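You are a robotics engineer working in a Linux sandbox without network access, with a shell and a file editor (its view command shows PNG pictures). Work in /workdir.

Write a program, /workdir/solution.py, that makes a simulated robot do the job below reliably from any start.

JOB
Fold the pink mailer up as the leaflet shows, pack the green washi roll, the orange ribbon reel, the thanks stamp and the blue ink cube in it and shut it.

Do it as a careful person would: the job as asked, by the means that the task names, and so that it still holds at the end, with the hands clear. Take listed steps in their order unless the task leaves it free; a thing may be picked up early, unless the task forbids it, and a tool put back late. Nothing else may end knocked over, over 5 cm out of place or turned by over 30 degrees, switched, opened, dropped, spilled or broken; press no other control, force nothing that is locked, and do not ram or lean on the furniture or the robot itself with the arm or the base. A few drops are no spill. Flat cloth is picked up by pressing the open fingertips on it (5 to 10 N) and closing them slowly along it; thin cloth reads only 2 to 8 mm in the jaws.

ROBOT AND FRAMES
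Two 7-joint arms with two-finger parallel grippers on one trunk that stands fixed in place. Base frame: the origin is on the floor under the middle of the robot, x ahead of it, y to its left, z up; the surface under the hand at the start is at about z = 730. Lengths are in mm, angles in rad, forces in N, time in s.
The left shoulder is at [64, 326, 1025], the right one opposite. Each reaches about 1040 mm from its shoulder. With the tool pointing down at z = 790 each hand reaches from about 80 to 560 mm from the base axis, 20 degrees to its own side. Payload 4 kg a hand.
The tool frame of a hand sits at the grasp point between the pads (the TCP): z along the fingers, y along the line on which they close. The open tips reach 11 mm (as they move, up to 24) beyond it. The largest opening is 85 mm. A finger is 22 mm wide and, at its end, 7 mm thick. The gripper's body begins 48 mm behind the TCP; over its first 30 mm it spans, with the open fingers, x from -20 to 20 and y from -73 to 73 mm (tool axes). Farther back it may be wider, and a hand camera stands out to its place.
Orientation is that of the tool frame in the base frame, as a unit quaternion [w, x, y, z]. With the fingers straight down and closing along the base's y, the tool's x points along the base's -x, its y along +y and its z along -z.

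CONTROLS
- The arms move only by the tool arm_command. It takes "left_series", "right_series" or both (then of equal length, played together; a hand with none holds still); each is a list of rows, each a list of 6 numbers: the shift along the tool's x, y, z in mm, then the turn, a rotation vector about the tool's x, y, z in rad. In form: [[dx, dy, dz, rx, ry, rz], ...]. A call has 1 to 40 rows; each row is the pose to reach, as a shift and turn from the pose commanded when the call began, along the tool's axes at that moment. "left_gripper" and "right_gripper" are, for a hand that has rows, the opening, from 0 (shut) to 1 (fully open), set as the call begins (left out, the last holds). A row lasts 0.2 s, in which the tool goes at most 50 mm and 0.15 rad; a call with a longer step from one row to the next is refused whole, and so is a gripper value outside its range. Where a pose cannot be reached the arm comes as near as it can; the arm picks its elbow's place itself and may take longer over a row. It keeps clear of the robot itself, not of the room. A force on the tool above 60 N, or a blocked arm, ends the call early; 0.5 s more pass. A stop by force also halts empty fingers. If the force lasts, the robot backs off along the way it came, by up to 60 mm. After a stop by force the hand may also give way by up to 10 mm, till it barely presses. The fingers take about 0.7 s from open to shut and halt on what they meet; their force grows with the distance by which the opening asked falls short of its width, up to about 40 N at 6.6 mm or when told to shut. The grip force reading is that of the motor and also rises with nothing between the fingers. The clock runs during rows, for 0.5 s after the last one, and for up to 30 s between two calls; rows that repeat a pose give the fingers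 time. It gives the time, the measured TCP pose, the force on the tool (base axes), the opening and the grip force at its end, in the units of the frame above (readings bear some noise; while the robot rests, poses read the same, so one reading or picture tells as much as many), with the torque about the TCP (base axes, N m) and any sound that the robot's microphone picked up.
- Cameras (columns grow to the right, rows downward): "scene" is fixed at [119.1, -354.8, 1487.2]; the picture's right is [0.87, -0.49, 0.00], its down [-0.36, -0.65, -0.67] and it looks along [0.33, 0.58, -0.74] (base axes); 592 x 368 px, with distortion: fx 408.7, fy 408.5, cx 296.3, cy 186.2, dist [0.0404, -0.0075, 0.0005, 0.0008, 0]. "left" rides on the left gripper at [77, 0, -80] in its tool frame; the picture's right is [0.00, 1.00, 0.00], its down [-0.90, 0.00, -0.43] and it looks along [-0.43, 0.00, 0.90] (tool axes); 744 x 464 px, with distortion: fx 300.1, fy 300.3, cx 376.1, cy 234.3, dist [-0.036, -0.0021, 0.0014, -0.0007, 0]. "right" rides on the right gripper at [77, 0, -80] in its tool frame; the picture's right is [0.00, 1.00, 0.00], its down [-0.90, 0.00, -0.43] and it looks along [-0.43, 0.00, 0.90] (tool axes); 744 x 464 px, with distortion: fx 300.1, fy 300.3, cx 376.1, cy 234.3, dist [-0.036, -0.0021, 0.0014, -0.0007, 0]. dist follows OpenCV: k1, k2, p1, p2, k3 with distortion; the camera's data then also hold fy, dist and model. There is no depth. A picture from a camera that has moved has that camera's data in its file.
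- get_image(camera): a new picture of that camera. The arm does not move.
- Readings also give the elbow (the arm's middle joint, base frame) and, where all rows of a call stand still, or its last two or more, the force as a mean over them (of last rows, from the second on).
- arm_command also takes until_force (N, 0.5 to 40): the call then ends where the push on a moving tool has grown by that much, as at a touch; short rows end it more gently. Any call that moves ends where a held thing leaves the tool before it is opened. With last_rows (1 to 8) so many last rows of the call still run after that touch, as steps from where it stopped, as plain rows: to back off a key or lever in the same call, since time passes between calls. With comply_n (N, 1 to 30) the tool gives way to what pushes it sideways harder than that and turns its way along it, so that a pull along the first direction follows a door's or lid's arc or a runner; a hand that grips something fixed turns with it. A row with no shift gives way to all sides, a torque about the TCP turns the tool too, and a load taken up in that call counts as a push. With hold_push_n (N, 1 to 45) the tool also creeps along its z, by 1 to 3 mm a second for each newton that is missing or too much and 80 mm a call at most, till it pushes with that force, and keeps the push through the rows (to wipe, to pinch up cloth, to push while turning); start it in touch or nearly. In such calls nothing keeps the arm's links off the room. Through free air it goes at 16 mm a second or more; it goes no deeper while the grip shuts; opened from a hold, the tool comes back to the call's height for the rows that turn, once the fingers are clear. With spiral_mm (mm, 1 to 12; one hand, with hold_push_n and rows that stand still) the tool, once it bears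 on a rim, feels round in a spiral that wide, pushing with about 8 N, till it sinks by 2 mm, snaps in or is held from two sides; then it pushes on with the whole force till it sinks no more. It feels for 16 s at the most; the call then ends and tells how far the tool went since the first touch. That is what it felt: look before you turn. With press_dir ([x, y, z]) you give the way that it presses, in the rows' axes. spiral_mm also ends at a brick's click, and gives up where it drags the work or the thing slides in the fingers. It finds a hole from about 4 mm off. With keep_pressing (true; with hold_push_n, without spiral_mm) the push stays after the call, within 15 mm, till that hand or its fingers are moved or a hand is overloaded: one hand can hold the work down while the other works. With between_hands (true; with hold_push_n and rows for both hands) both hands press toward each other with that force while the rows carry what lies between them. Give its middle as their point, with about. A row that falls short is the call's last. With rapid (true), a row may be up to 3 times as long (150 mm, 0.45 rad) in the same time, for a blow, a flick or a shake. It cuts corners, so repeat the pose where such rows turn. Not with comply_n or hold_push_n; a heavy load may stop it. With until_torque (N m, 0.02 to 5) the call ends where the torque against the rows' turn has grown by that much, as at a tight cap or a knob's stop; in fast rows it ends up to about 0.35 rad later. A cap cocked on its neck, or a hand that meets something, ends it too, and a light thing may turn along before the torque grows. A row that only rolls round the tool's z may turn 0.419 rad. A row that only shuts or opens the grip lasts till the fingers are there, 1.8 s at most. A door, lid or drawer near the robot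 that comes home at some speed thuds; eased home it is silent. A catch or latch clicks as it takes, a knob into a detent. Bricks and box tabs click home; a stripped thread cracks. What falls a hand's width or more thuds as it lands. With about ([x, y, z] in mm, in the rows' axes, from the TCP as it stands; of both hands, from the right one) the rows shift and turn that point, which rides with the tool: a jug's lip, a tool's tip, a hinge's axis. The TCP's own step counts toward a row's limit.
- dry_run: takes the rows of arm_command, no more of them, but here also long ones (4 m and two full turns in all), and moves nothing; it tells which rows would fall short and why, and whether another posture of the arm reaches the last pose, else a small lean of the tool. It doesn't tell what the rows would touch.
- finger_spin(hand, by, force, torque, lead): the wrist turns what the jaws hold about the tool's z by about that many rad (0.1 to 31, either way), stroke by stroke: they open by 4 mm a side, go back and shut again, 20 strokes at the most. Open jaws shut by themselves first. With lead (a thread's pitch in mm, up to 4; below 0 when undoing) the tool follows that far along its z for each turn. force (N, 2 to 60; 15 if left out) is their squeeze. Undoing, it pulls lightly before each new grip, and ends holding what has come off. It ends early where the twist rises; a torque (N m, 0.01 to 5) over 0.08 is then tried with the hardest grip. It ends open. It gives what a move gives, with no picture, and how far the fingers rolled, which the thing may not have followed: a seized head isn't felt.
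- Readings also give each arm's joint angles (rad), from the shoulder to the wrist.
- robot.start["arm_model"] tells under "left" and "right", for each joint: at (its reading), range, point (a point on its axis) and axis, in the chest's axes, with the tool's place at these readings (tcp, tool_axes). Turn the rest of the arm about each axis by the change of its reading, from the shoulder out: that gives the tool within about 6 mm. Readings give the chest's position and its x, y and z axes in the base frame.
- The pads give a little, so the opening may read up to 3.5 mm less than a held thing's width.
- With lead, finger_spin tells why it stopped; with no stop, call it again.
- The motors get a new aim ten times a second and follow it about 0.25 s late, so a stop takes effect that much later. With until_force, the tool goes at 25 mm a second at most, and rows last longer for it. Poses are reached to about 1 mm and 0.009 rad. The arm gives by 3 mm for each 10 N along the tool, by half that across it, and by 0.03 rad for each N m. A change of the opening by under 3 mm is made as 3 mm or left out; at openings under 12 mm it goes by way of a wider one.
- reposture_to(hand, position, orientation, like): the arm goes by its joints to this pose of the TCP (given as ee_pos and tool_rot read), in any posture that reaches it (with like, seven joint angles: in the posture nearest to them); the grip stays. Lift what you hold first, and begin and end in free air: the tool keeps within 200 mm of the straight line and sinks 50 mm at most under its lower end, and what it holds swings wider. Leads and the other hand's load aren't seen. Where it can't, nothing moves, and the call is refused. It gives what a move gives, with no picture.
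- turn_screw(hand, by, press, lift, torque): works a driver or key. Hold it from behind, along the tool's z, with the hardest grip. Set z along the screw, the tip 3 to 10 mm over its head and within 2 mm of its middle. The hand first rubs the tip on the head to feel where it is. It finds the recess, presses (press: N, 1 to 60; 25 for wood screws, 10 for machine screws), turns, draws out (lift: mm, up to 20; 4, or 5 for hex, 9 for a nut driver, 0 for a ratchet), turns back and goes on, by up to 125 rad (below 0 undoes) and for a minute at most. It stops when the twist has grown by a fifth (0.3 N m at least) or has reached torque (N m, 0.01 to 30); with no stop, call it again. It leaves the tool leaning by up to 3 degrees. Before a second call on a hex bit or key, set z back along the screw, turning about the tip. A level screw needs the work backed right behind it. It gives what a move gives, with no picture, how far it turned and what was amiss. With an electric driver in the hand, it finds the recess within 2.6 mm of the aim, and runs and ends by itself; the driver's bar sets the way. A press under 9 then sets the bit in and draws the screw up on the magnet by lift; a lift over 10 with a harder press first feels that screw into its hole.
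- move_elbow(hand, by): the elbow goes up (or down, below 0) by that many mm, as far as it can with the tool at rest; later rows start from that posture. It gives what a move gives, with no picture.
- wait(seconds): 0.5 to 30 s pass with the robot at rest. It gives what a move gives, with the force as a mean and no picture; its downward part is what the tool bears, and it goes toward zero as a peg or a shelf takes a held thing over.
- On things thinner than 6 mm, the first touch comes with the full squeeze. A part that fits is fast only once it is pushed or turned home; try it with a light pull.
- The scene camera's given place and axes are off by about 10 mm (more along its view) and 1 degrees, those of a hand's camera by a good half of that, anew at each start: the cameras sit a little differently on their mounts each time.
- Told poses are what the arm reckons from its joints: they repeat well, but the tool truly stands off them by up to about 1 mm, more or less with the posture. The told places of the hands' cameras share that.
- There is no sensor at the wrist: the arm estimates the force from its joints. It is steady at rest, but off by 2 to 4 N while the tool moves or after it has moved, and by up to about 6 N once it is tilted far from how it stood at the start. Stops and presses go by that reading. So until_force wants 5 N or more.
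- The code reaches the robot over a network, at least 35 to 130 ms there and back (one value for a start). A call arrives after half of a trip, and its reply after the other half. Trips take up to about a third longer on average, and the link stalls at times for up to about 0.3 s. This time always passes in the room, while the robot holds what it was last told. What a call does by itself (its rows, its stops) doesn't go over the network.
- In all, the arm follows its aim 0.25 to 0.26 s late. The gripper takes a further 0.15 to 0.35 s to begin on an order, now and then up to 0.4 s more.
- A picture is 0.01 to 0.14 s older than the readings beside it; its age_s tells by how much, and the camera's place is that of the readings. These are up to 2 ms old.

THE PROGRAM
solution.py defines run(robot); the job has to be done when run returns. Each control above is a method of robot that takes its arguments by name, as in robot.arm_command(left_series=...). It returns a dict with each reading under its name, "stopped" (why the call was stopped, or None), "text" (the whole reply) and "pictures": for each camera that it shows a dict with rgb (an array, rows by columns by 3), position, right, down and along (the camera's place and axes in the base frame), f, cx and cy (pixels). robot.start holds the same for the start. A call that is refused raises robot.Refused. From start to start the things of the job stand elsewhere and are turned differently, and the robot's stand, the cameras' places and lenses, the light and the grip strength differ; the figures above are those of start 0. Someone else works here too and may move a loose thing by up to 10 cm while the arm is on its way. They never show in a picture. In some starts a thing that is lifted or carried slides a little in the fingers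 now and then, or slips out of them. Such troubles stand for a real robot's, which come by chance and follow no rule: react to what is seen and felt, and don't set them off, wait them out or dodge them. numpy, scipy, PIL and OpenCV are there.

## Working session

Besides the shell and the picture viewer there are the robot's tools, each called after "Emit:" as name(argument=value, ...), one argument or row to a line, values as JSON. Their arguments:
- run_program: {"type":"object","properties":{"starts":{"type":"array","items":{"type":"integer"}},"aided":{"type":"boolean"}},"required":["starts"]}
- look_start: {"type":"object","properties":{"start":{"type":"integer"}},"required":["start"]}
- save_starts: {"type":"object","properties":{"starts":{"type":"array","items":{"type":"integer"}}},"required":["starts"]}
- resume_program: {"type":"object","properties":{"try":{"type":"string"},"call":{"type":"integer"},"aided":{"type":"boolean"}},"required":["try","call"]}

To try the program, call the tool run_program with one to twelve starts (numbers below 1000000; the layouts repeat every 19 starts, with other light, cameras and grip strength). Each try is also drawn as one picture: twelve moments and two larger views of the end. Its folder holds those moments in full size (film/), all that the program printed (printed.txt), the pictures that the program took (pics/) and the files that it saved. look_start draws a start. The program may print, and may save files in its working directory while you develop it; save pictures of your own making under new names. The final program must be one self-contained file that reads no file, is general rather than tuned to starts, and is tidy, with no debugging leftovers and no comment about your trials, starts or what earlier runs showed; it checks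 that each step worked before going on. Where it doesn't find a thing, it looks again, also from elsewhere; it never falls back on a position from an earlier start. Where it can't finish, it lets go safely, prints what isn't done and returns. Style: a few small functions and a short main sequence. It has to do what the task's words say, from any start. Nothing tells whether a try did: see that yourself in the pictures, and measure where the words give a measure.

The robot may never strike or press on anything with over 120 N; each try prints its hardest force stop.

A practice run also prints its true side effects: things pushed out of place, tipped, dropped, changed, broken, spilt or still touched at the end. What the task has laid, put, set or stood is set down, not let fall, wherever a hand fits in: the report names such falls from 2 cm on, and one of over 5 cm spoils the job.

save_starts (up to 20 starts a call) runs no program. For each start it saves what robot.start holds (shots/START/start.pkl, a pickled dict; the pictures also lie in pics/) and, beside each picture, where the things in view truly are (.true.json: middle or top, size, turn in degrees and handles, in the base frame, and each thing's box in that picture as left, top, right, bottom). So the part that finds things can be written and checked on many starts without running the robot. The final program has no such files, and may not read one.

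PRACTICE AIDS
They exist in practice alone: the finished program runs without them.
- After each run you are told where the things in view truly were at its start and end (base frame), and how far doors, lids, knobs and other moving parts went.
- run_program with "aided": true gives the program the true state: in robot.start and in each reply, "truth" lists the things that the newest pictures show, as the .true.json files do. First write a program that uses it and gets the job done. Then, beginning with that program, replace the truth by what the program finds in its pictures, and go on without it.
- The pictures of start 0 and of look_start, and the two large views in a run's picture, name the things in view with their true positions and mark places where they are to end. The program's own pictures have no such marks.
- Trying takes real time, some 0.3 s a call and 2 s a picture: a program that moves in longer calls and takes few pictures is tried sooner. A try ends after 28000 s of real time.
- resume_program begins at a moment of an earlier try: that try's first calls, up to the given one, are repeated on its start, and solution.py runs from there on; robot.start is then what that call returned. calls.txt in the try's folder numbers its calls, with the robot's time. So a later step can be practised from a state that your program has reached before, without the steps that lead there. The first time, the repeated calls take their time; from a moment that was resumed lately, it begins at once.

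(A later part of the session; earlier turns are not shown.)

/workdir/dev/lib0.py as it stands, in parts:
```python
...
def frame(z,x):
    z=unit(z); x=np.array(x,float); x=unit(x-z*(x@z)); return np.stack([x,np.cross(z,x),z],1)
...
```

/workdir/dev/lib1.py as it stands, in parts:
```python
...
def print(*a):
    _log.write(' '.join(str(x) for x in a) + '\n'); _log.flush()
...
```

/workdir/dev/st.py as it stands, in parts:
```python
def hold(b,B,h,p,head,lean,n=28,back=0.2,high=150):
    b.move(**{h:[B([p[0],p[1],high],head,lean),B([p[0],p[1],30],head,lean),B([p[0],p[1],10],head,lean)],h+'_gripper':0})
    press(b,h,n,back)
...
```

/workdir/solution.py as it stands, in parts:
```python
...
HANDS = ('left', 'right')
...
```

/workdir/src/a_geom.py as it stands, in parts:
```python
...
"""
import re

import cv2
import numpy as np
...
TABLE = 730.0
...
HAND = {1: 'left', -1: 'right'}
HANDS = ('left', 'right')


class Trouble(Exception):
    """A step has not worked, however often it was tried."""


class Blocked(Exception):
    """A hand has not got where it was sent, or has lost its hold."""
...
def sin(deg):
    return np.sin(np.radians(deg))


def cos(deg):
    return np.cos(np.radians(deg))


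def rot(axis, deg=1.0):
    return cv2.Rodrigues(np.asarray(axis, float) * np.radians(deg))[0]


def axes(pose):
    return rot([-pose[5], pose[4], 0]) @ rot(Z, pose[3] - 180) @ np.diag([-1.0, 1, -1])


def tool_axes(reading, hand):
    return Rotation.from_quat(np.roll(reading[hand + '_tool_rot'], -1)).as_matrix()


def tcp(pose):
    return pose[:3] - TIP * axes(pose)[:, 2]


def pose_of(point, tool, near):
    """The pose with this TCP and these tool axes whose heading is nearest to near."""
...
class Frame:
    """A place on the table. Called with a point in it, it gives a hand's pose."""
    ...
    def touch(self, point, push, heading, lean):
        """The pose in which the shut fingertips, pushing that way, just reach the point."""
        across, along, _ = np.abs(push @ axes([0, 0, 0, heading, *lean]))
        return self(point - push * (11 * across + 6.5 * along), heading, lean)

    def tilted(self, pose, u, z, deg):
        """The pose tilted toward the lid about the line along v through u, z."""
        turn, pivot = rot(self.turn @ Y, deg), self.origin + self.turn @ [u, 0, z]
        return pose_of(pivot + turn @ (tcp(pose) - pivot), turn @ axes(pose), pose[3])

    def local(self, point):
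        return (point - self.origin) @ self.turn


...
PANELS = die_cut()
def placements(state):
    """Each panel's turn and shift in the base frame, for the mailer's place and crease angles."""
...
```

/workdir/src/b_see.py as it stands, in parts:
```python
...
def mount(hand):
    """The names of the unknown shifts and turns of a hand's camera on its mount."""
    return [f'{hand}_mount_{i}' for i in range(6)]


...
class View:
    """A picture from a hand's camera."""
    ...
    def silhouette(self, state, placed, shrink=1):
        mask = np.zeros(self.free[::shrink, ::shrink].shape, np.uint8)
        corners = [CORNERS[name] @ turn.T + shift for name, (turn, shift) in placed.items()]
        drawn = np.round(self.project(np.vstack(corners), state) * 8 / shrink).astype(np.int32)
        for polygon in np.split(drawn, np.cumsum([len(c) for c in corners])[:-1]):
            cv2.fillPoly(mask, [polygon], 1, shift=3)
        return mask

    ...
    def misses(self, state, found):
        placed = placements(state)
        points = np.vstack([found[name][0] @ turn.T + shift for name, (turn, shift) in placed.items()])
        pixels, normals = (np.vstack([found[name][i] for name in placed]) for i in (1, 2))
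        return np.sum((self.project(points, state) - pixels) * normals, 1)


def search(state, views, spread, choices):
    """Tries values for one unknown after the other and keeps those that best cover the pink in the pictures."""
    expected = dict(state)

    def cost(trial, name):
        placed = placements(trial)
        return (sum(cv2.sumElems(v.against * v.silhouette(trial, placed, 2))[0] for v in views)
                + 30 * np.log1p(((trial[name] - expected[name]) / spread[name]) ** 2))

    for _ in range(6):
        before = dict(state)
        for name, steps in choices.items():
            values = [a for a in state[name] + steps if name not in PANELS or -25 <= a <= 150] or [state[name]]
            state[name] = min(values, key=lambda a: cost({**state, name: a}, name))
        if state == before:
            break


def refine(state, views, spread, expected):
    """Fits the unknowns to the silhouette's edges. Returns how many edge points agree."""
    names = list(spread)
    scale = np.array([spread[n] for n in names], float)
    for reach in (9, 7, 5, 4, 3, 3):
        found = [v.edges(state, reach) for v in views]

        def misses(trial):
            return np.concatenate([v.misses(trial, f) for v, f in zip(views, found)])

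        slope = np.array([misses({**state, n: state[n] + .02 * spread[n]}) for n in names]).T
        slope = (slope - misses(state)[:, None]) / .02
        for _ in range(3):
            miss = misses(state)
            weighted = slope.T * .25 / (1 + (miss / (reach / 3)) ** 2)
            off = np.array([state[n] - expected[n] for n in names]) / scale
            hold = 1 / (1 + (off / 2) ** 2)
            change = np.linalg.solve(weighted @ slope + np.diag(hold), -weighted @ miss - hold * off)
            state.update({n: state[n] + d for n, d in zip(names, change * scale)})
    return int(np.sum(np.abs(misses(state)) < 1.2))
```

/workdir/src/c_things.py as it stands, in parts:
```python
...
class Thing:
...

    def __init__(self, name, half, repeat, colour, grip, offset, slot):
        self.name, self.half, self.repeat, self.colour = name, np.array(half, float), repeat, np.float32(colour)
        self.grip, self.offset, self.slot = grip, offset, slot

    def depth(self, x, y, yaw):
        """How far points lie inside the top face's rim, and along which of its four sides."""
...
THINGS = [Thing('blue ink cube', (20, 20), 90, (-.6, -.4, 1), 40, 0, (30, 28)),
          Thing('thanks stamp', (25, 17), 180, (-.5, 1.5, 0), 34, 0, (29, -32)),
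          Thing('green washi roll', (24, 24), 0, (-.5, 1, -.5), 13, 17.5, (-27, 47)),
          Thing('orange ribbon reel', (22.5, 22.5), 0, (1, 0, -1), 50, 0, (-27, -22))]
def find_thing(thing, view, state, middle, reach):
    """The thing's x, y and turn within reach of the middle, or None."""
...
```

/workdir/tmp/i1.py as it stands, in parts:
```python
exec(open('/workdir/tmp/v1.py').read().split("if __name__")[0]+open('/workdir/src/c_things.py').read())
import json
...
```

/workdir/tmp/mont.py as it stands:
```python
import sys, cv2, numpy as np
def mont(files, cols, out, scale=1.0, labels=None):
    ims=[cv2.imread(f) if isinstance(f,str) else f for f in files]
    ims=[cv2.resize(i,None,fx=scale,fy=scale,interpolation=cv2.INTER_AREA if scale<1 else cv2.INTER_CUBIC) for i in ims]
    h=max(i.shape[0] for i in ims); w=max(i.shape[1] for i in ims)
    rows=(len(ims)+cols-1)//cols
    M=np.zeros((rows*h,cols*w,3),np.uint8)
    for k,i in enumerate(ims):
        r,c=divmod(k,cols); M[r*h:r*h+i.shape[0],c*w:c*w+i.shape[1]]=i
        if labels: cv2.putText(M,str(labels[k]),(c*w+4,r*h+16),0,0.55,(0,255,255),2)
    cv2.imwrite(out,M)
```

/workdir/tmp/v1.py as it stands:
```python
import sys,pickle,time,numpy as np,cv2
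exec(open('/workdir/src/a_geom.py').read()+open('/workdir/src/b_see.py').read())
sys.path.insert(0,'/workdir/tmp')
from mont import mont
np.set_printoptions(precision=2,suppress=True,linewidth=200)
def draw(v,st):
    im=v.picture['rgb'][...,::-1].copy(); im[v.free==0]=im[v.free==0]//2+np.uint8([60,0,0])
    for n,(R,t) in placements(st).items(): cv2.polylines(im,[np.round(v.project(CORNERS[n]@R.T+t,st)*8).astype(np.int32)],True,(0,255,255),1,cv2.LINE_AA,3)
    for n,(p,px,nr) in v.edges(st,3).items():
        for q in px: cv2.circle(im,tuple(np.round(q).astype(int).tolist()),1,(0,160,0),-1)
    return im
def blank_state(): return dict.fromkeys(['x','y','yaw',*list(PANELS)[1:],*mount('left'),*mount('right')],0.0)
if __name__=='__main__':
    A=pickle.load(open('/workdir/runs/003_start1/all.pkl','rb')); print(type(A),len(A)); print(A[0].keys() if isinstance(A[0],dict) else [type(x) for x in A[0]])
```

```bash
cd /workdir && python - <<'E'
s=open('src/b_see.py').read()
a=s.index('def search('); b=s.index('def refine(')
s=s[:a]+'''def search(state, views, spread):
    """Tries values for one unknown after the other and keeps those that best cover the pink in the pictures."""
    expected, steps = dict(state), np.r_[0, 1.4 ** np.arange(15), -1.4 ** np.arange(15)]

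    def cost(trial, name):
        placed = placements(trial)
        return (sum(cv2.sumElems(v.against * v.silhouette(trial, placed, 2))[0] for v in views)
                + 30 * np.log1p(((trial[name] - expected[name]) / spread[name]) ** 2))

    for _ in range(8):
        before = dict(state)
        for name in spread:
            values = state[name] + steps * (0.3 if name == 'yaw' else 1)
            values = [a for a in values if name not in PANELS or a == state[name] or -10 <= a <= 140]
            state[name] = min(values, key=lambda a: cost({**state, name: a}, name))
        if state == before:
            break


'''+s[b:]
open('src/b_see.py','w').write(s)
E
cat > src/d_hands.py <<'E'
# ---------------------------------------------------------------- the hands

def raised(pose, height):
    """The pose moved straight up to at least this height over the table."""
    return np.r_[pose[:2], max(pose[2], TABLE + height), pose[3:]]


def shifted(pose, shift):
    return pose + np.r_[shift, 0, 0, 0]


def rows_through(start, poses, step, turn):
    """Rows from the start through the poses, none of them longer than step or turn."""
    rows = [start]
    for pose in poses:
        change = pose - rows[-1]
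        count = max((np.linalg.norm(change[:3]) + .42 * np.linalg.norm(change[4:])) / step, np.linalg.norm(change[3:]) / turn, 1)
        rows += list(np.linspace(rows[-1], pose, int(np.ceil(count - 1e-6)) + 1)[1:])
    return rows[1:]


class Hand:
    """One arm. aim is the pose that it was last told; it is unsure after the arm has given way."""

    def __init__(self, job, side):
        self.job, self.side, self.name = job, side, HAND[side]
        self.aim, self.unsure, self.taken_from = np.zeros(6), False, None

    def read(self, what):
        return np.array(self.job.reading[f'{self.name}_{what}'])

    def pose(self):
        return pose_of(self.read('ee_pos'), tool_axes(self.job.reading, self.name), self.aim[3])

    def view(self):
        picture = self.job.robot.get_image(camera=self.name)['pictures'][self.name]
        return View(self.name, picture, self.job.reading, self.job.state)

    def unfold(self, pose, like):
        """Brings the arm into a posture near these joint angles."""
        self.job.reading = self.job.robot.reposture_to(hand=self.name, position=tcp(pose).tolist(), like=like,
                                                       orientation=np.roll(Rotation.from_matrix(axes(pose)).as_quat(), 1).tolist())
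        self.aim = pose

    def send(self, rows, options):
        """Plays up to 40 rows. Returns how many of them are dealt with, or None if the hand has stopped at a touch."""
        start, tool = tcp(self.aim), axes(self.aim)
        series = [[*(tcp(row) - start) @ tool, *Rotation.from_matrix(tool.T @ axes(row)).as_rotvec()] for row in rows]
        if 'press_dir' in options:
            options = {**options, 'press_dir': (options['press_dir'] @ tool).tolist()}
        reply = self.job.reading = self.job.robot.arm_command(**{self.name + '_series': np.array(series).tolist()}, **options)
        self.job.clicks += reply['text'].count('click')
        cut = re.search(r'(?:stopped in|arm can:) row (\d+)', reply['text'])
        self.aim, self.unsure = rows[-1], self.unsure or bool(cut) or 'hold_push_n' in options
        if reply['stopped']:
            for hand in self.job.hands.values():
                hand.aim, hand.unsure = hand.pose(), True
            if 'held thing left' in reply['stopped']:
                return int(cut[1]) - 1
            if 'until_force' in options and 'passed its limit' not in reply['stopped']:
                return None
            raise Blocked(reply['stopped'])
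        if cut or 'hold_push_n' in options:
            self.aim = shifted(self.pose(), -self.read('ft_force') / [2, 2, 3])
        return int(cut[1]) if cut else len(rows)

    def go(self, *poses, jaws=None, step=40, turn=7.5, still=0, **options):
        """Takes the hand through the poses. Returns whether it has stopped at a touch."""
        poses = poses or [self.aim]
        rows = rows_through(self.aim, poses, step, turn) + [poses[-1]] * still
        if jaws is not None:
            options[self.name + '_gripper'] = jaws / 85
        for _ in range(10):
            done = self.send(rows[:40], options)
            if done is None or done >= len(rows):
                break
            rows = rows_through(self.aim, rows[done:], step, turn)
        miss = np.linalg.norm(self.pose()[:3] - self.aim[:3])
        if np.linalg.norm(self.read('ft_force')) < 5 and (self.unsure or miss > 3.5 and self.aim[2] > TABLE + 70):
            self.aim, self.unsure = self.pose(), False
        if done is not None and 'hold_push_n' not in options and np.linalg.norm(self.aim[:3] - poses[-1][:3]) > 30:
            raise Blocked('out of reach')
        return done is None

    def rise(self, height=110, jaws=None):
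        self.go(raised(self.aim, height), jaws=jaws)

    def pinch(self, least, most):
        """Shuts the jaws and checks the width of what they hold."""
        self.go(jaws=0, still=2)
        if not least <= self.read('gripper_width') <= most:
            raise Blocked('not gripped')

    def bear(self, force):
        """Presses down until the push has reached this force."""
        for _ in range(6):
            lack = force - self.read('ft_force')[2]
            if lack > 3:
                self.go(shifted(self.aim, -min(lack / 2.6, 10) * Z), step=4)

    def holds_down(self, pose):
        return self.read('ft_force')[2] > 12 and np.linalg.norm(self.pose()[:2] - pose[:2]) < 15

    def hold_down(self, pose, force=25, back=0.2, jaws=0):
        """Presses the card onto the table. The push is turned back against the hand's lean, so that it does not shove."""
        if not self.holds_down(pose):
            self.go(raised(pose, 130), jaws=jaws)
            self.go(raised(pose, 30), pose)
            self.go(still=5, hold_push_n=force, keep_pressing=True, press_dir=rot([pose[5], -pose[4], 0], back) @ -Z)


class Job:
    """The robot, its newest readings and what is known of the mailer and the cameras."""

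    def __init__(self, robot):
        self.robot, self.reading, self.clicks = robot, robot.start, 0
        self.state = dict.fromkeys([*list(PANELS)[1:], *mount('left'), *mount('right')], 0.0)
        self.state.update(x=430.0, y=200.0, yaw=0.0)
        self.hands = {side: Hand(self, side) for side in HAND}
        self.left, self.right = self.hands[1], self.hands[-1]

    @property
    def box(self):
        return Frame(self.state['x'], self.state['y'], self.state['yaw'])

    def moved_to(self, frame):
        self.state.update(x=frame.origin[0], y=frame.origin[1], yaw=frame.yaw)

    def lookout(self, side, height=190):
        """A pose beside the mailer from which the hand's camera sees all of it."""
        return Frame(self.state['x'], self.state['y'])((-30, side * 170, height), 180, (0, side * 28), pitch=10)

    def stand_by(self, side):
        """Lifts a hand off and takes it to its lookout."""
        self.hands[side].rise()
        self.hands[side].go(self.lookout(side))

    def look(self, expected=(), slack=4):
        """Fits the mailer's place and creases to new pictures. expected holds the angles of those just bent."""
        self.state.update(expected)
        expected_state = dict(self.state)
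        spread = {**dict.fromkeys(dict(expected), 12), 'x': slack, 'y': slack, 'yaw': slack / 2}
        views = [hand.view() for hand in self.hands.values()]
        search(self.state, views, spread)
        return refine(self.state, views, {**dict.fromkeys(list(PANELS)[1:], 1.5), **spread}, expected_state)

    def withdraw(self):
        """Lets go of everything and draws both hands back."""
        for hand in sorted(self.hands.values(), key=lambda h: h.read('ft_force')[2] > 12):
            with suppress(Blocked):
                if hand.taken_from is not None:
                    set_down(hand, hand.taken_from)
            with suppress(Blocked):
                if hand.read('gripper_width') > 1.5:
                    hand.go(jaws=min(hand.read('gripper_width') + 15, 85))
                hand.go(shifted(hand.aim, -50 * axes(hand.aim)[:, 2]))
                self.stand_by(hand.side)

    def manage(self, step, *details):
        """Tries a step until it has worked, four times at the most."""
        for _ in range(4):
            try:
                if step(self, *details):
                    return True
            except (Blocked, self.robot.Refused):
                self.withdraw()
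                self.look(slack=10)
        return False


E
cat > src/e_fold.py <<'E'
# ---------------------------------------------------------------- folding the tray of the box

def front_holding_pose(box):
    return np.r_[box((36, -10, 10), 0)[:3], 30, 10, 28]


def survey(job):
    """Finds the flat blank, and how the cameras sit on the hands, from pictures all round it."""
    job.left.unfold(np.array([450, 330, 980, 45, 0, 0.0]), [0, .4, 0, 1.5, 0, 1.3, 1.0])
    job.right.unfold(np.array([420, -150, 980, 120, 0, 0.0]), [0, .4, 0, 1.5, 0, 1.3, 1.5])
    views, place = [], {'x': 30, 'y': 30, 'yaw': 10}
    for tour in (lambda: (job.lookout(1, 250), job.lookout(-1, 250)),
                 lambda: (np.r_[job.box((110, 80, 170), 0)[:3], 10, 0, 15], job.lookout(-1, 130)),
                 lambda: (raised(front_holding_pose(job.box), 130), job.box((-142, -30, 120), 90, (8, 0)))):
        for hand, pose in zip(job.hands.values(), tour()):
            hand.go(pose, jaws=0)
        views += [hand.view() for hand in job.hands.values()]
        search(job.state, views[-2:], place)
    mounts = dict(zip(mount('left') + mount('right'), [5, 5, 5, .6, .6, .6] * 2))
    for _ in range(2):
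        agreeing = refine(job.state, views, {**place, **mounts}, {**job.state, **dict.fromkeys(mounts, 0)})
    return min(agreeing) >= 25


def lift_edge(hand, box, crease, out, width, heading, push, arcs):
    """Presses the fingertips against a flat panel's edge and carries it up by friction.

    out leads from the crease to that edge. Each arc is its first and last angle and that of the push.
    """
    def tips(far, high):
        return box.touch(crease + far * out + high * Z, -out, heading, -8 * out[:2])

    hand.go(tips(width + 8, 110), jaws=0)
    hand.go(*[tips(width + far, high) for far, high in ((8, 30), (8, 15), (8, 3), (8, -.7), (0, -.7), (-4, -.7), (-8, -.7), (-8, -4))])
    hand.go(still=5, hold_push_n=push, press_dir=box.turn @ -out)
    start = tips(width, -4)
    for first, last, slant in arcs:
        arc = [tips(width * cos(a), width * sin(a)) for a in range(first, last + 1, 3)]
        hand.aim, start = start, arc[-1]
        hand.go(*arc, hold_push_n=push, press_dir=box.turn @ (-out * cos(slant) - Z * sin(slant)))


def hold_for_front(job):
    """Holds the base down and makes sure that the blank still lies where it was seen."""
    pose = front_holding_pose(job.box)
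    if not job.left.holds_down(pose):
        job.left.hold_down(pose, 28, back=0)
        job.look()
        if not job.left.holds_down(front_holding_pose(job.box)):
            raise Blocked('the blank has moved')


def lift_front(job):
    hold_for_front(job)
    box, hand = job.box, job.right
    lift_edge(hand, box, np.array([-64, -30, 0]), -X, 62.5, 90, 17, [(0, 57, 20)])
    hand.go(shifted(hand.aim, box.turn @ (-8, 0, 12)), shifted(hand.aim, box.turn @ (-70, 0, 30)), step=20)
    job.look({'front': 25})
    return job.state['front'] > 12


def crease_front(job):
    hold_for_front(job)
    box, now = job.box, job.state['front']

    def tips(u, z):
        return box.touch((u, -45, max(z, 3)), X, 90, (-5, 0))

    job.right.go(tips(-82 - 62.5 * cos(now), 80), tips(-80 - 62.5 * cos(now), 62.5 * sin(now) - 20),
                 *[tips(-66 - 62.5 * cos(a), 62.5 * sin(a) - 20) for a in np.arange(now, 91, 7)],
                 *[tips(-63 - 42 * cos(a), 42 * sin(a)) for a in range(100, 131, 10)], jaws=0)
    job.right.go(tips(-60, 45), tips(-100, 45), tips(-120, 110))
    job.look({'front': 67})
    return job.state['front'] > 50


def front_grip(box, z=20.5, u=-64):
    return box((u, -45, z), 90, (0, -30))


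def lift_back(job):
    """Draws the blank to the working place, holds the back wall down and swings the base up like a book's cover."""
    box, u, left, right = job.box, -64 - 35 * cos(job.state['front']), job.left, job.right
    place, final = Frame(max(box.origin[0] - 65, 350), 305), Frame(410, 305)
    left.rise()
    left.go(place((118, -10, 190), 0, (25, 25)))
    right.go(front_grip(box, 95, u), front_grip(box, 20, u), jaws=60)
    right.pinch(1.5, 6)
    right.go(front_grip(Frame(*place.origin[:2], box.yaw)), front_grip(place), step=20, turn=4)
    job.moved_to(place)
    left.hold_down(place((116, -10, 10), 0, (20, 25)), 28)

    def swung(a):
        return shifted(place.tilted(front_grip(place), -64, 0, a * .22), [128 - 128 * cos(a), 0, 128 * sin(a)])

    right.go(*[swung(a) for a in (*range(10, 91, 10), 80, 68, 56, 44)])
    left.go(shifted(left.aim, 25 * Z), place((140, 120, 110), 0, (15, 30)), place((120, 200, 200), 30, (10, 30)))
    right.go(*[swung(a) for a in (33, 22, 11, 0)], front_grip(final))
    right.go(jaws=60, still=2)
    right.rise()
    job.moved_to(final)
    job.look({'back': 35, 'front': 64}, slack=8)
    return job.state['back'] > 15


def crease_back(job):
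    """Swings the lid over by its far edge, which bends the back wall well past upright."""
    box, now = job.box, job.state['back']

    def tips(a, behind=0, above=0):
        lean, far = (np.interp(a, [30, 90], [-8, 0]), 15), np.interp(a, [90, 150], [222, 150])
        u, z = (244 * cos(a) + 2, 244 * sin(a) - 25) if a <= 90 else (far * cos(a) + 2 * sin(a), far * sin(a) - 2 * cos(a))
        return box.touch((64 + u + behind, -20, z + above), -X, 180, lean)

    job.right.hold_down(box((0, -200, 12), 90, (0, -28), width=60), jaws=60)
    job.left.go(box((120, 170, 290), 150, (0, 20)), tips(now, -70, 90), tips(now, 24, 55), tips(now, 24), jaws=0)
    job.left.go(*[tips(a) for a in (*np.arange(now, 91, 9), 99, 108, 117, 126, 135, 144)])
    job.left.go(*[tips(a) for a in (135, 126, 114, 102, 90, 80, 70)], tips(70, 15, 80), box((120, 170, 290), 180, (0, 20)), job.lookout(1))
    job.look({'back': 62, 'lid': 8})
    return job.state['back'] > 50


def hold_base(job, side):
    """Has the hand of this side hold the base down, and the other one stand by."""
    pose = job.box((5, 14 * side, 10), 180, (-10, 22 * side))
    if not job.hands[side].holds_down(pose):
        job.stand_by(-side)
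        job.hands[side].hold_down(pose)
        job.look()


def fold_ear(job, side, end):
    """Sweeps an ear in from behind. end is -1 for the front wall and 1 for the back wall."""
    hold_base(job, -side)
    box, hand, name = job.box, job.hands[side], f"{HAND[side]}_{'back' if end > 0 else 'front'}_ear"

    def tips(a):
        along, push = np.array([-end * sin(a), side * cos(a), 0]), np.array([-end * cos(a), -side * sin(a), 0])
        lean = (np.interp(a, [20, 80, 140], [0, -10, -16]) * (end > 0), side * np.interp(a, [20, 130], [46 if end > 0 else 25, 20]))
        return box.touch(np.array([end * 64, side * 95, 28]) + 44 * along - 1.5 * push, push, 180, lean)

    behind = shifted(tips(0), box.turn @ (end * 45, 0, 0))
    hand.go(shifted(behind, box.turn @ (0, side * (70 if end > 0 else 20), 60)), behind, *[tips(a) for a in range(-15, 151, 15)], jaws=0)
    hand.go(tips(120), tips(90), tips(60), box((end * 10, side * 190, 100), 180, (0, side * 30)), job.lookout(side))
    job.look({name: 72})
    return job.state[name] > 45


def lift_inner(job, side):
    hold_base(job, -side)
    box, hand, name = job.box, job.hands[side], HAND[side] + '_inner'
    lift_edge(hand, box, np.array([0, side * 165, 0]), side * Y, 65, 180, 12, [(0, 45, 20), (48, 84, 65), (87, 120, 100)])
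    hand.go(shifted(hand.aim, 25 * Z), box((0, side * 225, 85), 180), job.lookout(side))
    job.look({name: 72})
    return job.state[name] > 45


def lift_outer(job, side):
    """Pinches the raised inner wall and lifts the outer wall by it."""
    hold_base(job, -side)
    box, hand, name, now = job.box, job.hands[side], HAND[side], job.state[HAND[side] + '_inner']

    def grip(outer, inner, far=38):
        v, z = 98 + 70 * cos(outer) + far * cos(outer + inner), 1.5 + 70 * sin(outer) + far * sin(outer + inner)
        return box((0, side * v, z), 180, (0, side * (90 - outer - inner)))

    hand.go(grip(0, now, 100), grip(0, now), jaws=43)
    hand.pinch(1.5, 6)
    hand.go(*[grip(a, np.interp(a, [0, 30], [now, 55])) for a in range(5, 51, 5)], *[grip(a, 60) for a in (42, 34, 24)])
    hand.go(jaws=43, still=2)
    hand.go(grip(24, 60, 90), job.lookout(side))
    job.look({name + '_outer': 22, name + '_inner': 59})
    return job.state[name + '_outer'] > 12


def astride(box, side, v, z, lean, width, u=0, pitch=0):
    """The pose of jaws across a side wall whose outer fingertip is at v, z."""
    return box((u, side * (v - width / 2 * cos(lean)), z + width / 2 * sin(lean)), 180, (0, side * lean), width, pitch)


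def behind_outer(angle, far=52):
    """v and z of a point on the outer face of the outer wall."""
    return 98 + far * cos(angle) + 2 * sin(angle), far * sin(angle) - 2 * cos(angle)


def crease_outer(job, side):
    """Gets a finger under the outer wall and pushes it upright."""
    box, hand = job.box, job.hands[side]
    hand.go(*[astride(box, side, v, z, lean, 85) for v, z, lean in ((230, 100, 35), (215, 45, 45), (185, 16, 48))], jaws=85)
    hand.go(astride(box, side, *behind_outer(18), 50, 85), step=15)
    hand.go(*[astride(box, side, *behind_outer(a), 50, 85) for a in (*range(26, 99, 8), 80, 60, 48)],
            astride(box, side, *behind_outer(48, 130), 50, 85))
    hand.go(astride(box, side, *behind_outer(48, 115), 50, 44), jaws=44, still=2)
    job.state[HAND[side] + '_outer'] = 45


def catch_wall(job, side):
    """Takes both plies of the side wall between the open jaws."""
    job.hands[side].go(*[astride(job.box, side, *behind_outer(a, far), 50, 44, 20, 10)
                         for a, far in ((36, 110), (34, 75), (42, 58), (55, 54), (75, 54))], step=15)


def wall_grip(box, side, z):
    """Jaws across the doubled wall, leaning so that the gripper's body bears on its ridge."""
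    return astride(box, side, 100, z, 0, 10, 22, 37)


def snap_wall(job, side):
    """Rolls the inner wall over, squeezes it to the outer wall and presses its tabs into their slots."""
    box, hand, name = job.box, job.hands[side], HAND[side]
    hand.go(astride(box, side, *behind_outer(90), 50, 44, 20, 12),
            *[astride(box, side, 100, z, lean, 44, 22, pitch) for z, lean, pitch in ((42, 35, 18), (36, 25, 24), (32, 15, 30), (28, 0, 37))],
            step=12, turn=5)
    for jaws in (32, 22, 14, 0):
        hand.go(astride(box, side, 100, 27, 0, max(jaws, 10), 22, 37), jaws=jaws, still=1)
    job.clicks = 0
    for jaws in (9, 12, 0):
        if job.clicks < 2:
            hand.go(wall_grip(box, side, 24), jaws=jaws, still=2)
            hand.go(wall_grip(box, side, 10), step=5)
            hand.bear(36)
        for force in (44, 50):
            if job.clicks < 2:
                hand.bear(force)
    hand.go(wall_grip(box, side, 19), step=8)
    hand.go(jaws=22, still=1)
    hand.go(*[astride(box, side, 99.5, z, 0, 10, u, pitch) for z, u, pitch in ((30, 8, 25), (85, -5, 10))], job.lookout(side))
    if job.clicks >= 2:
        job.state.update({name + '_outer': 90, name + '_top': 86, name + '_inner': 94, name + '_front_ear': 90, name + '_back_ear': 90,
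                          'front': 90, 'back': 89})
    return job.clicks >= 2


def lock_right(job):
    """Locks the right wall while the left hand squeezes the left ears together, which sets the front and back upright."""
    hold_base(job, 1)
    crease_outer(job, -1)
    box, left = job.box, job.left

    def on_ears(v, z, width):
        return box((0, v, z), -90, (-2, 6), width)

    left.rise(125)
    left.go(on_ears(112, 130, 85))
    left.go(on_ears(112, 80, 85), jaws=85, still=2)
    left.go(on_ears(110, 62, 85), step=6)
    catch_wall(job, -1)
    for v, z, jaws in ((106, 58, 72), (101, 54, 58), (97, 49, 44), (93, 43, 32)):
        left.go(on_ears(v, z, jaws), jaws=jaws, still=2)
    locked = snap_wall(job, -1)
    job.stand_by(1)
    job.look({'left_front_ear': 82, 'left_back_ear': 82})
    return locked


def side_grip(box, side, z=36):
    return box((-15 - .36 * z, side * 95, z), 180, (-20, 0))


def grip_side(job, side):
    """Holds the box by a finished side wall."""
    box, hand = job.box, job.hands[side]
    if np.linalg.norm(hand.pose()[:3] - side_grip(box, side)[:3]) > 15:
        hand.go(box((-50, side * 190, 130), 180, (-12, side * 15)), side_grip(box, side, 95), side_grip(box, side), jaws=34)
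        hand.pinch(7, 14)


def leave_side(job, side):
    hand = job.hands[side]
    if hand.aim[2] < TABLE + 60:
        hand.go(jaws=30)
        hand.go(side_grip(job.box, side, 95), job.box((-50, side * 190, 140), 180, (-12, side * 20)), job.lookout(side))


def draw_box(job, place):
    grip_side(job, -1)
    job.right.go(side_grip(place, -1), step=30)
    job.moved_to(place)
    job.stand_by(1)
    job.look()


def lock_left(job):
    draw_box(job, Frame(492, 290))
    crease_outer(job, 1)
    catch_wall(job, 1)
    return snap_wall(job, 1)


E
cat > src/f_pack.py <<'E'
# ---------------------------------------------------------------- packing

def bring_near(job):
    """Draws the box to where the right hand reaches all of it."""
    draw_box(job, Frame(465, 200))
    leave_side(job, -1)
    job.look()
    return abs(job.state['yaw']) < 10


def seek(job, thing):
    """Looks down on the table from one place after another until the thing is seen."""
    for x, y in ((400, -150), (400, -300), (500, -60), (330, 0), (400, 130)):
        job.right.go(Frame(x, y)((0, 0, 270), 180, pitch=-15), jaws=85)
        place = find_thing(thing, job.right.view(), job.state, (x + 20, y), (210, 260))
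        if place is not None:
            return place
    return None


def grasp_pose(thing, place):
    """The grasp that is nearest to the heading in the box, among those that the right arm reaches with ease."""
    turns = place[2] + np.arange(-360, 361, thing.repeat) if thing.repeat else np.arange(-120, 181, 30)
    poses = [Frame(*place[:2], turn - 180)((0, -thing.offset, 10), 180, width=thing.grip, pitch=thing.pitch)
             for turn in turns if -130 <= turn <= 208]
    return min(poses, key=lambda pose: abs(pose[3] - 180)
               + 10 * max(abs(np.linalg.norm(pose[:3] - 333 * axes(pose)[:, 2] - RIGHT_SHOULDER) - 470) - 195, 0))


def pick_up(job, thing):
    """Grasps the thing, after a last look from close above it."""
    hand, place = job.right, seek(job, thing)
    for _ in range(3):
        if place is None:
            return False
        hand.go(raised(grasp_pose(thing, place), 110), jaws=thing.opening)
        before, place = place, find_thing(thing, hand.view(), job.state, place[:2], 30)
        if place is not None and np.linalg.norm(place[:2] - before[:2]) < 15:
            break
    else:
        return False
    pose = grasp_pose(thing, place)
    hand.go(raised(pose, 36))
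    if hand.go(pose, step=5, until_force=6) and hand.aim[2] > pose[2] + 4:
        hand.rise()
        return False
    hand.go(jaws=thing.grip - 8, still=3)
    hand.taken_from = hand.aim
    return True


def has_hold(hand, thing):
    return abs(hand.read('gripper_width') - thing.grip + 1) < 5


def set_down(hand, pose):
    """Lowers what the hand holds until it stands, and lets go. Returns how far above the pose that was."""
    back = -axes(pose)[:, 2]
    hand.go(raised(hand.aim, 100), shifted(pose, 85 * back), shifted(pose, 22 * back))
    hand.go(shifted(pose, -6 * back), step=4, until_force=6)
    high, hand.taken_from = hand.aim[2] - pose[2], None
    hand.go(jaws=min(hand.read('gripper_width') + 9, 85), still=2)
    hand.go(shifted(pose, 90 * back))
    return high


def pack(job, thing):
    hand, box = job.right, job.box
    gate = box((-45, -190, 105), 180)
    if not pick_up(job, thing):
        return False
    hand.rise(100)
    if has_hold(hand, thing):
        hand.go(gate, box((-30, thing.slot[1] - thing.offset, 100), 180, pitch=thing.pitch))
    if not has_hold(hand, thing):
        hand.taken_from = None
        hand.rise(140)
        return False
    high = set_down(hand, box((thing.slot[0], thing.slot[1] - thing.offset, 9), 180, width=thing.grip, pitch=thing.pitch))
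    hand.go(box((-60, -30, 130), 180, pitch=0), jaws=85)
    place = find_thing(thing, hand.view(), job.state, (box.origin + box.turn @ (*thing.slot, 0))[:2], 15)
    hand.go(gate)
    return high < 10


E
cat > src/g_shut.py <<'E'
# ---------------------------------------------------------------- shutting the lid

def on_lid(state, far, lean=None):
    """u and z of the lid's mid-plane at this distance from its crease."""
    lean = lid_lean(state) if lean is None else lean
    return np.array([64 + 63 * cos(state['back']) - far * sin(lean), 1.5 + 63 * sin(state['back']) + far * cos(lean)])


def lid_lean(state):
    return state['back'] + state['lid'] - 90


def crease_wing(job, side):
    """Sweeps a wing in front of the lid and pinches it flat against it, so that it springs back to a right angle."""
    grip_side(job, -side)
    leave_side(job, side)
    box, hand, name, crease = job.box, job.hands[side], HAND[side] + '_wing', on_lid(job.state, 40)[0]

    def jaws_at(u, v, width):
        """u and v place the inner corner of the front finger, from the wing's crease."""
        return box((crease + u + width / 2, side * (v + 8), 98), 90 * side, (0, side * 50), width)

    hand.go(jaws_at(-60, 180, 44), jaws_at(25, 175, 44), jaws_at(25, 125, 44), jaws=44)
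    hand.go(*[jaws_at(8 * cos(a) - 40 * sin(a), 89 + 40 * cos(a), 44) for a in range(0, 91, 15)], step=15)
    hand.go(jaws_at(-38, 70, 44), step=10)
    hand.go(jaws_at(-33, 50, 40), jaws=40, step=10)
    for jaws in (30, 20, 10, 0):
        hand.go(jaws_at(4 - max(jaws, 6), 50, max(jaws, 6)), jaws=jaws, still=2)
    for jaws in (20, 44, 78):
        hand.go(jaws_at(6 - jaws, 50, jaws), jaws=jaws, still=2)
    hand.go(jaws_at(-72, 160, 78), job.lookout(1) if side > 0 else side_lookout(box))
    job.look({name: 92})
    return job.state[name] > 75


def side_lookout(box):
    """A lookout for the right hand with its camera turned to the right."""
    return box((-60, -170, 230), -110, (-5, -25))


def crease_tuck(job):
    """Pinches the tuck flap from the side and twists it forward."""
    grip_side(job, 1)
    leave_side(job, -1)
    box, hand, (u, z), lean = job.box, job.right, on_lid(job.state, 125), lid_lean(job.state)

    def grip(a, back=0):
        return box.tilted(box((u, -48 - back * sin(62), z + 26 + back * cos(62)), -90, (0, -62)), u, z, -lean - a)

    now = job.state['tuck']
    hand.go(box((-30, -170, 270), -90, (0, -30)), grip(now, 80), grip(now), jaws=51)
    hand.pinch(1.5, 6)
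    hand.go(*[grip(a) for a in (*np.linspace(now, 105, 12), *np.linspace(95, 55, 5))])
    hand.go(jaws=34)
    hand.go(grip(55, 70), side_lookout(box))
    job.look({'tuck': 53, 'lid': 8})
    return job.state['tuck'] > 35


def shut_lid(job):
    """Squeezes lid and tuck flap into a V between the open jaws and carries the flap in behind the front wall."""
    leave_side(job, 1)
    box, left, right, lean, jaws = job.box, job.left, job.right, lid_lean(job.state), 37

    def backstop(behind, z):
        return box((75 + behind, 10, z), 0, (0, 32), 60, 30)

    def straddle(point, tilt, finger):
        """The pose with the inner corner of the front (1) or rear (-1) fingertip at the point."""
        return box.tilted(box((point[0], 0, point[1]), -90, (0, -36), jaws, corner=(11, finger * jaws / 2)), *point, tilt)

    def at_tuck(lid, tuck, far, tilt):
        along, out = np.array([-sin(lid + tuck), cos(lid + tuck)]), np.array([cos(lid + tuck), sin(lid + tuck)])
        return straddle(on_lid(job.state, 125, lid) + far * along + 1.5 * (out - [cos(lid), sin(lid)]), tilt - lid, 1)

    def at_lid(lid, far, tilt):
        return straddle(on_lid(job.state, far, lid) + 1.5 * np.array([cos(lid), sin(lid)]), tilt, -1)

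    left.go(box((-20, 220, 150), 150, (0, 20)), box((110, 220, 110), 20, (20, 10)), backstop(30, 56), backstop(8, 34), backstop(0, 34), jaws=60)
    right.go(box((-10, -170, 260), -90, (0, -36)), at_tuck(lean, 20, 70, 8), at_tuck(lean, 35, 42, 8), jaws=jaws)
    right.go(*[at_tuck(lean, *way) for way in ((50, 41, 8), (65, 39, 8), (80, 37, 11), (95, 36, 20), (110, 36, 29), (124, 36, 36))], step=15)
    right.go(*[at_tuck(a, 124, 36, 36) for a in np.linspace(lean + 3, 69, 16)], step=15)
    right.go(at_lid(73, 94, -24), at_lid(80, 103, -10), step=15)
    right.go(at_lid(93, 103, -10), step=10)
    right.go(shifted(right.aim, 40 * Z), box((-80, -40, 170), -90, (0, -36)), side_lookout(box))
    left.go(backstop(20, 56), backstop(20, 146), box((100, 200, 190), 30, (10, 20)), job.lookout(1))
    job.look({'lid': 90, 'tuck': 90, 'left_wing': 92, 'right_wing': 92}, slack=10)
    return job.state['lid'] > 80


E
cat > src/h_run.py <<'E'
# ---------------------------------------------------------------- the job

STEPS = [('find the blank', survey),
         ('lift the front wall', lift_front),
         ('fold the front wall', crease_front),
         ('lift the back wall', lift_back),
         ('fold the back wall', crease_back),
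         *[(f'fold a {HAND[side]} ear', fold_ear, side, end) for side in (-1, 1) for end in (-1, 1)],
         *[(f'{what} the {HAND[side]} wall', step, side) for side in (1, -1) for what, step in (('bend', lift_inner), ('lift', lift_outer))],
         ('lock the right wall', lock_right),
         ('lock the left wall', lock_left),
         ('bring the box near', bring_near),
         *[(f'pack the {thing.name}', pack, thing) for thing in THINGS],
         ('fold the left wing', crease_wing, 1),
         ('fold the tuck flap', crease_tuck),
         ('fold the right wing', crease_wing, -1),
         ('shut the lid', shut_lid)]


def run(robot):
    job = Job(robot)
    for number, (_, *step) in enumerate(STEPS):
        if not job.manage(*step):
            job.withdraw()
            print('Not done:', '; '.join(what for what, *_ in STEPS[number:]))
            return
    print('The mailer is folded, packed and shut.')
E
python - <<'E'
import re
s=open('/workdir/src/a_geom.py').read()
s=s.replace("import re\n","import re\nfrom contextlib import suppress\n").replace('''class Trouble(Exception):
    """A step has not worked, however often it was tried."""


''','').replace("HANDS = ('left', 'right')\n","HANDS = ('left', 'right')\nRIGHT_SHOULDER = np.array([64, -326, 1025])\n")
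open('/workdir/src/a_geom.py','w').write(s)
s=open('/workdir/src/b_see.py').read()
s=s.replace("Returns how many edge points agree.","Returns how many edge points agree in each view.").replace("    return int(np.sum(np.abs(misses(state)) < 1.2))","    return [int(np.sum(np.abs(v.misses(state, f)) < 1.2)) for v, f in zip(views, found)]")
open('/workdir/src/b_see.py','w').write(s)
s=open('/workdir/src/c_things.py').read()
s=s.replace("grip, offset, slot):","grip, offset, slot):").replace("        self.grip, self.offset, self.slot = grip, offset, slot\n","        self.grip, self.offset, self.slot = grip, offset, slot\n        self.opening, self.pitch = grip + (11 if offset else 24), 18 if slot[0] > 0 else 0\n")
open('/workdir/src/c_things.py','w').write(s)
E
tail -c 200 src/a_geom.py | cat -A | tail -4
```

```text
CORNERS = {name: np.c_[panel[3], np.zeros(len(panel[3]))] for name, panel in PANELS.items()}$
EDGES = {name: edge_samples(panel[3]) for name, panel in PANELS.items()}$
$
$
```

```bash
cd /workdir && cat > src/z_dev.py <<'E'


# ================================================================ DEV OVERLAY (not part of the final program)
import pickle, traceback, time as _time
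np.set_printoptions(precision=1, suppress=True, linewidth=200)
_log = open('log.txt', 'w')
def LOG(*a): _log.write(' '.join(str(x) for x in a) + '\n'); _log.flush()
TN = {'front wall': 'front', 'back wall': 'back', 'lid': 'lid', 'tuck flap': 'tuck'}
for _s in HANDS:
    TN.update({f'{_s} front ear': f'{_s}_front_ear', f'{_s} back ear': f'{_s}_back_ear', f'{_s} outer wall': f'{_s}_outer', f'{_s} wall top': f'{_s}_top', f'{_s} inner wall': f'{_s}_inner', f'{_s} lid wing': f'{_s}_wing'})
def SHORT(k):
    p = k.split('_')
    return {'front': 'F', 'back': 'B'}.get(k, k) if len(p) == 1 else p[0][0].upper() + (p[1][0].upper() + 'e' if len(p) == 3 else p[1][0])
class Spy:
    def __init__(s, robot): s.r = robot; s.Refused = robot.Refused; s.start = robot.start; s.n = RESUME['call'] if RESUME else 0; s.T = {}; s.things = {}; s.prev = {}; s.fresh = set(); s.take(robot.start); s.pics = []
    def take(s, r):
        s.fresh = set()
        for t in r.get('truth', []):
            n = t['name'].replace('pink mailer ', '')
            if n == 'pink mailer': s.T.update(x=t['centre'][0], y=t['centre'][1], yaw=(t['yaw'] + 90 + 180) % 360 - 180, z=t['centre'][2], tilt=t['tilt'])
            elif n in TN: s.T[TN[n]] = t['now']; s.fresh.add(TN[n])
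            else: s.things[n] = t
    def __getattr__(s, name):
        def call(**kw):
            s.n += 1
            try: r = getattr(s.r, name)(**kw)
            except s.Refused as e: LOG('REFUSED', name, e); raise
            s.take(r); return r
        return call
_f = lambda v: ','.join(f'{x:.0f}' for x in v)
def changes(job):
    s = job.robot; out = ''
    if 'x' in s.T: out += f"| box({_f(job.box.local(np.array([s.T['x'], s.T['y'], s.T['z']])))}) y{s.T['yaw'] - job.state['yaw']:.0f}" + (f" t{s.T['tilt']}" if s.T['tilt'] else '') + ' '
    for k in TN.values():
        if k in s.T and abs(s.T[k] - s.prev.get(k, 0)) > 1.5: out += f'{SHORT(k)}={s.T[k]:.0f} '; s.prev[k] = s.T[k]
    for th in THINGS:
        t = s.things.get(th.name)
        if t and np.linalg.norm(np.subtract(t['centre'], s.prev.get(th.name, t['centre']))) > 2: out += f"{th.name.split()[-1]}({_f(job.box.local(np.array(t['centre'], float)))};{t['yaw']:.0f},t{t['tilt']}) "; s.prev[th.name] = t['centre']
        if t: s.prev.setdefault(th.name, t['centre'])
    return out
_send = Hand.send
def send(self, rows, options):
    job = self.job; want = rows[-1]
    try: return _send(self, rows, options)
    finally:
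        r = job.reading; B = job.box; q = self.pose()
        extra = [l for l in r['text'].split('\n') if not l.startswith(('left_', 'right_', 'chest', 'clock', 'stops so far')) and 'joints allow' not in l]
        LOG(f"  {job.robot.n} t{r['clock']:.0f} {self.name[0]}({_f(B.local(q[:3]))};{q[3]:.0f}) e({_f((q[:3] - want[:3]) @ B.turn)}) F({_f(self.read('ft_force') @ B.turn)})"
            + (f" w{self.read('gripper_width'):.0f}" if self.read('gripper_width') > 1.5 else ''), changes(job), *[('!! ' + x.replace('the commanded pose is now the measured one', 'cmd=meas')) for x in extra])
Hand.send = send
_view = Hand.view
def view(self):
    v = _view(self); s = self.job.robot
    v.rec = dict(hand=self.name, picture={**v.picture, 'rgb': cv2.imencode('.png', v.picture['rgb'])[1]}, call=s.n, fresh=set(s.fresh),
                 reading={k: x for k, x in self.job.reading.items() if k.startswith(('left_', 'right_'))})
    s.pics.append(v.rec); return v
Hand.view = view
def keep(job, kind, **d):
    s = job.robot; pickle.dump(dict(kind=kind, tag=job.tag, views=s.pics, after=dict(job.state), truth=dict(s.T), things=dict(s.things), **d), open(f'look_{s.n:03d}.pkl', 'wb')); s.pics = []
def judge(job, named, got):
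    s = job.robot; st = job.state; T = s.T
    out = f"LOOK {s.n} n={got} at({st['x']:.1f},{st['y']:.1f},{st['yaw']:.1f}) " + ' '.join(f'{SHORT(k)}={st[k]:.0f}' for k in named)
    if 'x' in T:
        out += f" err({st['x'] - T['x']:.1f},{st['y'] - T['y']:.1f},{st['yaw'] - T['yaw']:.1f}) " + ' '.join(f'{SHORT(k)}{st[k] - T[k]:+.0f}' for k in TN.values() if k in T and abs(st[k] - T[k]) > (4 if k in named else 8))
        if FIX:
            if np.hypot(st['x'] - T['x'], st['y'] - T['y']) > 3.5 or abs(st['yaw'] - T['yaw']) > 2: st.update({k: float(T[k]) for k in ('x', 'y', 'yaw')}); out += ' FIXED-POSE'
            for k in TN.values():
                if k in T and abs(st[k] - T[k]) > (8 if k in named else 15) and any(k in p['fresh'] for p in job.recs): st[k] = float(T[k]); out += ' FIXED-' + SHORT(k)
    LOG(out)
_look = Job.look
def look(self, expected=(), slack=4):
    before = dict(self.state); got = _look(self, expected, slack); self.recs = self.robot.pics
    keep(self, 'look', before=before, expected=dict(expected), slack=slack); judge(self, dict(expected), got); return got
Job.look = look
_find = find_thing
def find_thing(thing, v, state, middle, reach):
    p = _find(thing, v, state, middle, reach); t = JOB.robot.things.get(thing.name)
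    keep(JOB, 'thing', name=thing.name, middle=middle, reach=reach, found=p)
    LOG(f'FIND {JOB.robot.n}', thing.name, p, ('err ' + _f([p[0] - t['centre'][0], p[1] - t['centre'][1], ((p[2] - t['yaw'] + 45) % 90 - 45) * (thing.repeat > 0)])) if t and p is not None else '')
    return p
def run(robot):
    global JOB
    job = JOB = Job(Spy(robot)); first = 0; t0 = _time.time()
    if RESUME:
        first = RESUME['step']; job.state = RESUME['state']; job.robot.T = {**RESUME['truth'], **job.robot.T}; job.reading = {**RESUME['reading'], **{k: v for k, v in robot.start.items() if k != 'text'}, 'text': ''}
        for h, a, u in zip(job.hands.values(), RESUME['aims'], RESUME['unsure']): h.aim, h.unsure = np.array(a), u
    marks = open('marks.txt', 'w')
    for number, (what, step, *details) in enumerate(STEPS):
        if number < first or number in SKIP: continue
        if number > LAST: break
        job.tag = what
        marks.write(repr(dict(step=number, what=what, call=job.robot.n, state={k: float(v) for k, v in job.state.items()}, truth=job.robot.T, aims=[h.aim.tolist() for h in job.hands.values()], unsure=[bool(h.unsure) for h in job.hands.values()],
                              reading={k: np.array(v).tolist() for k, v in job.reading.items() if k.startswith(('left_', 'right_', 'clock'))})) + '\n'); marks.flush()
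        tries = [0]
        def wrapped(job, *d):
            tries[0] += 1
            if tries[0] > TRIES: raise SystemExit
            LOG(f"STEP {number} {what} try {tries[0]} t={job.reading['clock']:.0f} real={_time.time() - t0:.0f}")
            try: ok = step(job, *d)
            except Blocked as e: LOG('BLOCKED', e); raise
            if step is survey: job.recs = job.robot.pics; keep(job, 'survey'); LOG('mounts', np.array([job.state[k] for k in mount('left') + mount('right')])); judge(job, {}, ok)
            if not ok: LOG('FAILED', what)
            return ok
        try: ok = job.manage(wrapped, *details)
        except SystemExit: ok = False
        except Exception: LOG(traceback.format_exc()); print('CRASH', what); return
        if tries[0] > 1: print(f'{number} {what}: {tries[0]} tries')
        if not ok: LOG('GAVE UP', what); print('GAVE UP', what); return
    LOG(f"END t={job.reading['clock']:.0f} real={_time.time() - t0:.0f}"); print('END')
E
cat > mk.py <<'E'
#!/usr/bin/env python
"""mk.py final | dev [fix=1] [tries=2] [last=99] [skip=1,2] [resume=RUN:STEP] [extra=file]"""
import sys, glob
o = dict(a.split('=') for a in sys.argv[2:])
s = ''.join(open(f).read() for f in sorted(glob.glob('/workdir/src/[a-y]_*.py')))
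if sys.argv[1] == 'dev':
    res = None
    if 'resume' in o:
        r, k = o['resume'].split(':'); d = glob.glob(f'/workdir/runs/{r}*')[0]
        res = [m for m in map(eval, open(d + '/marks.txt')) if m['step'] == int(k)][0]; print(d, 'call', res['call'], res['what'])
    s += f"\nFIX, TRIES, LAST, SKIP, RESUME = {o.get('fix', 1)}, {o.get('tries', 2)}, {o.get('last', 99)}, [{o.get('skip', '')}], {res!r}\n" + open('/workdir/src/z_dev.py').read()
    if 'extra' in o: s += open(o['extra']).read()
compile(s, 'solution.py', 'exec'); open('/workdir/solution.py', 'w').write(s); print(len(s.split('\n')), 'lines')
E
chmod +x mk.py; ./mk.py dev
cat > tmp/v4.py <<'E'
exec(open('/workdir/tmp/v1.py').read().split("if __name__")[0])
import json
for i in range(19):
    S=pickle.load(open(f'shots/{i}/start.pkl','rb')); st=blank_state(); st.update(x=430.,y=200.); T={}
    for k in ('scene','right','left'):
        j=json.load(open(f'shots/{i}/pics/000_{k}.true.json'))
        for t in (j if isinstance(j,list) else j.get('things',j)): T[t['name']]=t
    m=T['pink mailer']; t0=time.time()
    vs=[View(h,S['pictures'][h],S,st) for h in HANDS]; search(st,vs,{'x':30,'y':30,'yaw':10})
    print(i,f"{st['x']-m['centre'][0]:.0f},{st['y']-m['centre'][1]:.0f},{st['yaw']-m['yaw']-90:.1f} {time.time()-t0:.1f}",end=' | ')
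E
python tmp/v4.py
```

```text
1129 lines
0 1,-1,0.6 0.8 | 1 1,-3,-0.4 0.3 | 2 -1,0,0.4 0.3 | 3 2,-2,-0.2 0.7 | 4 -1,-1,0.2 0.9 | 5 -4,-5,1.5 0.8 | 6 -9,-6,-0.1 0.9 | 7 -4,-6,0.4 1.0 | 8 -3,-3,-0.7 0.9 | 9 0,1,0.3 0.5 | 10 -2,-6,-0.2 0.3 | 11 2,-6,-0.5 0.5 | 12 1,-2,-0.5 1.0 | 13 1,-2,-0.4 1.0 | 14 3,3,-0.7 1.2 | 15 -2,-15,0.9 0.6 | 16 13,0,-0.5 0.5 | 17 1,-0,0.9 0.6 | 18 -2,0,0.1 0.6 | 
```

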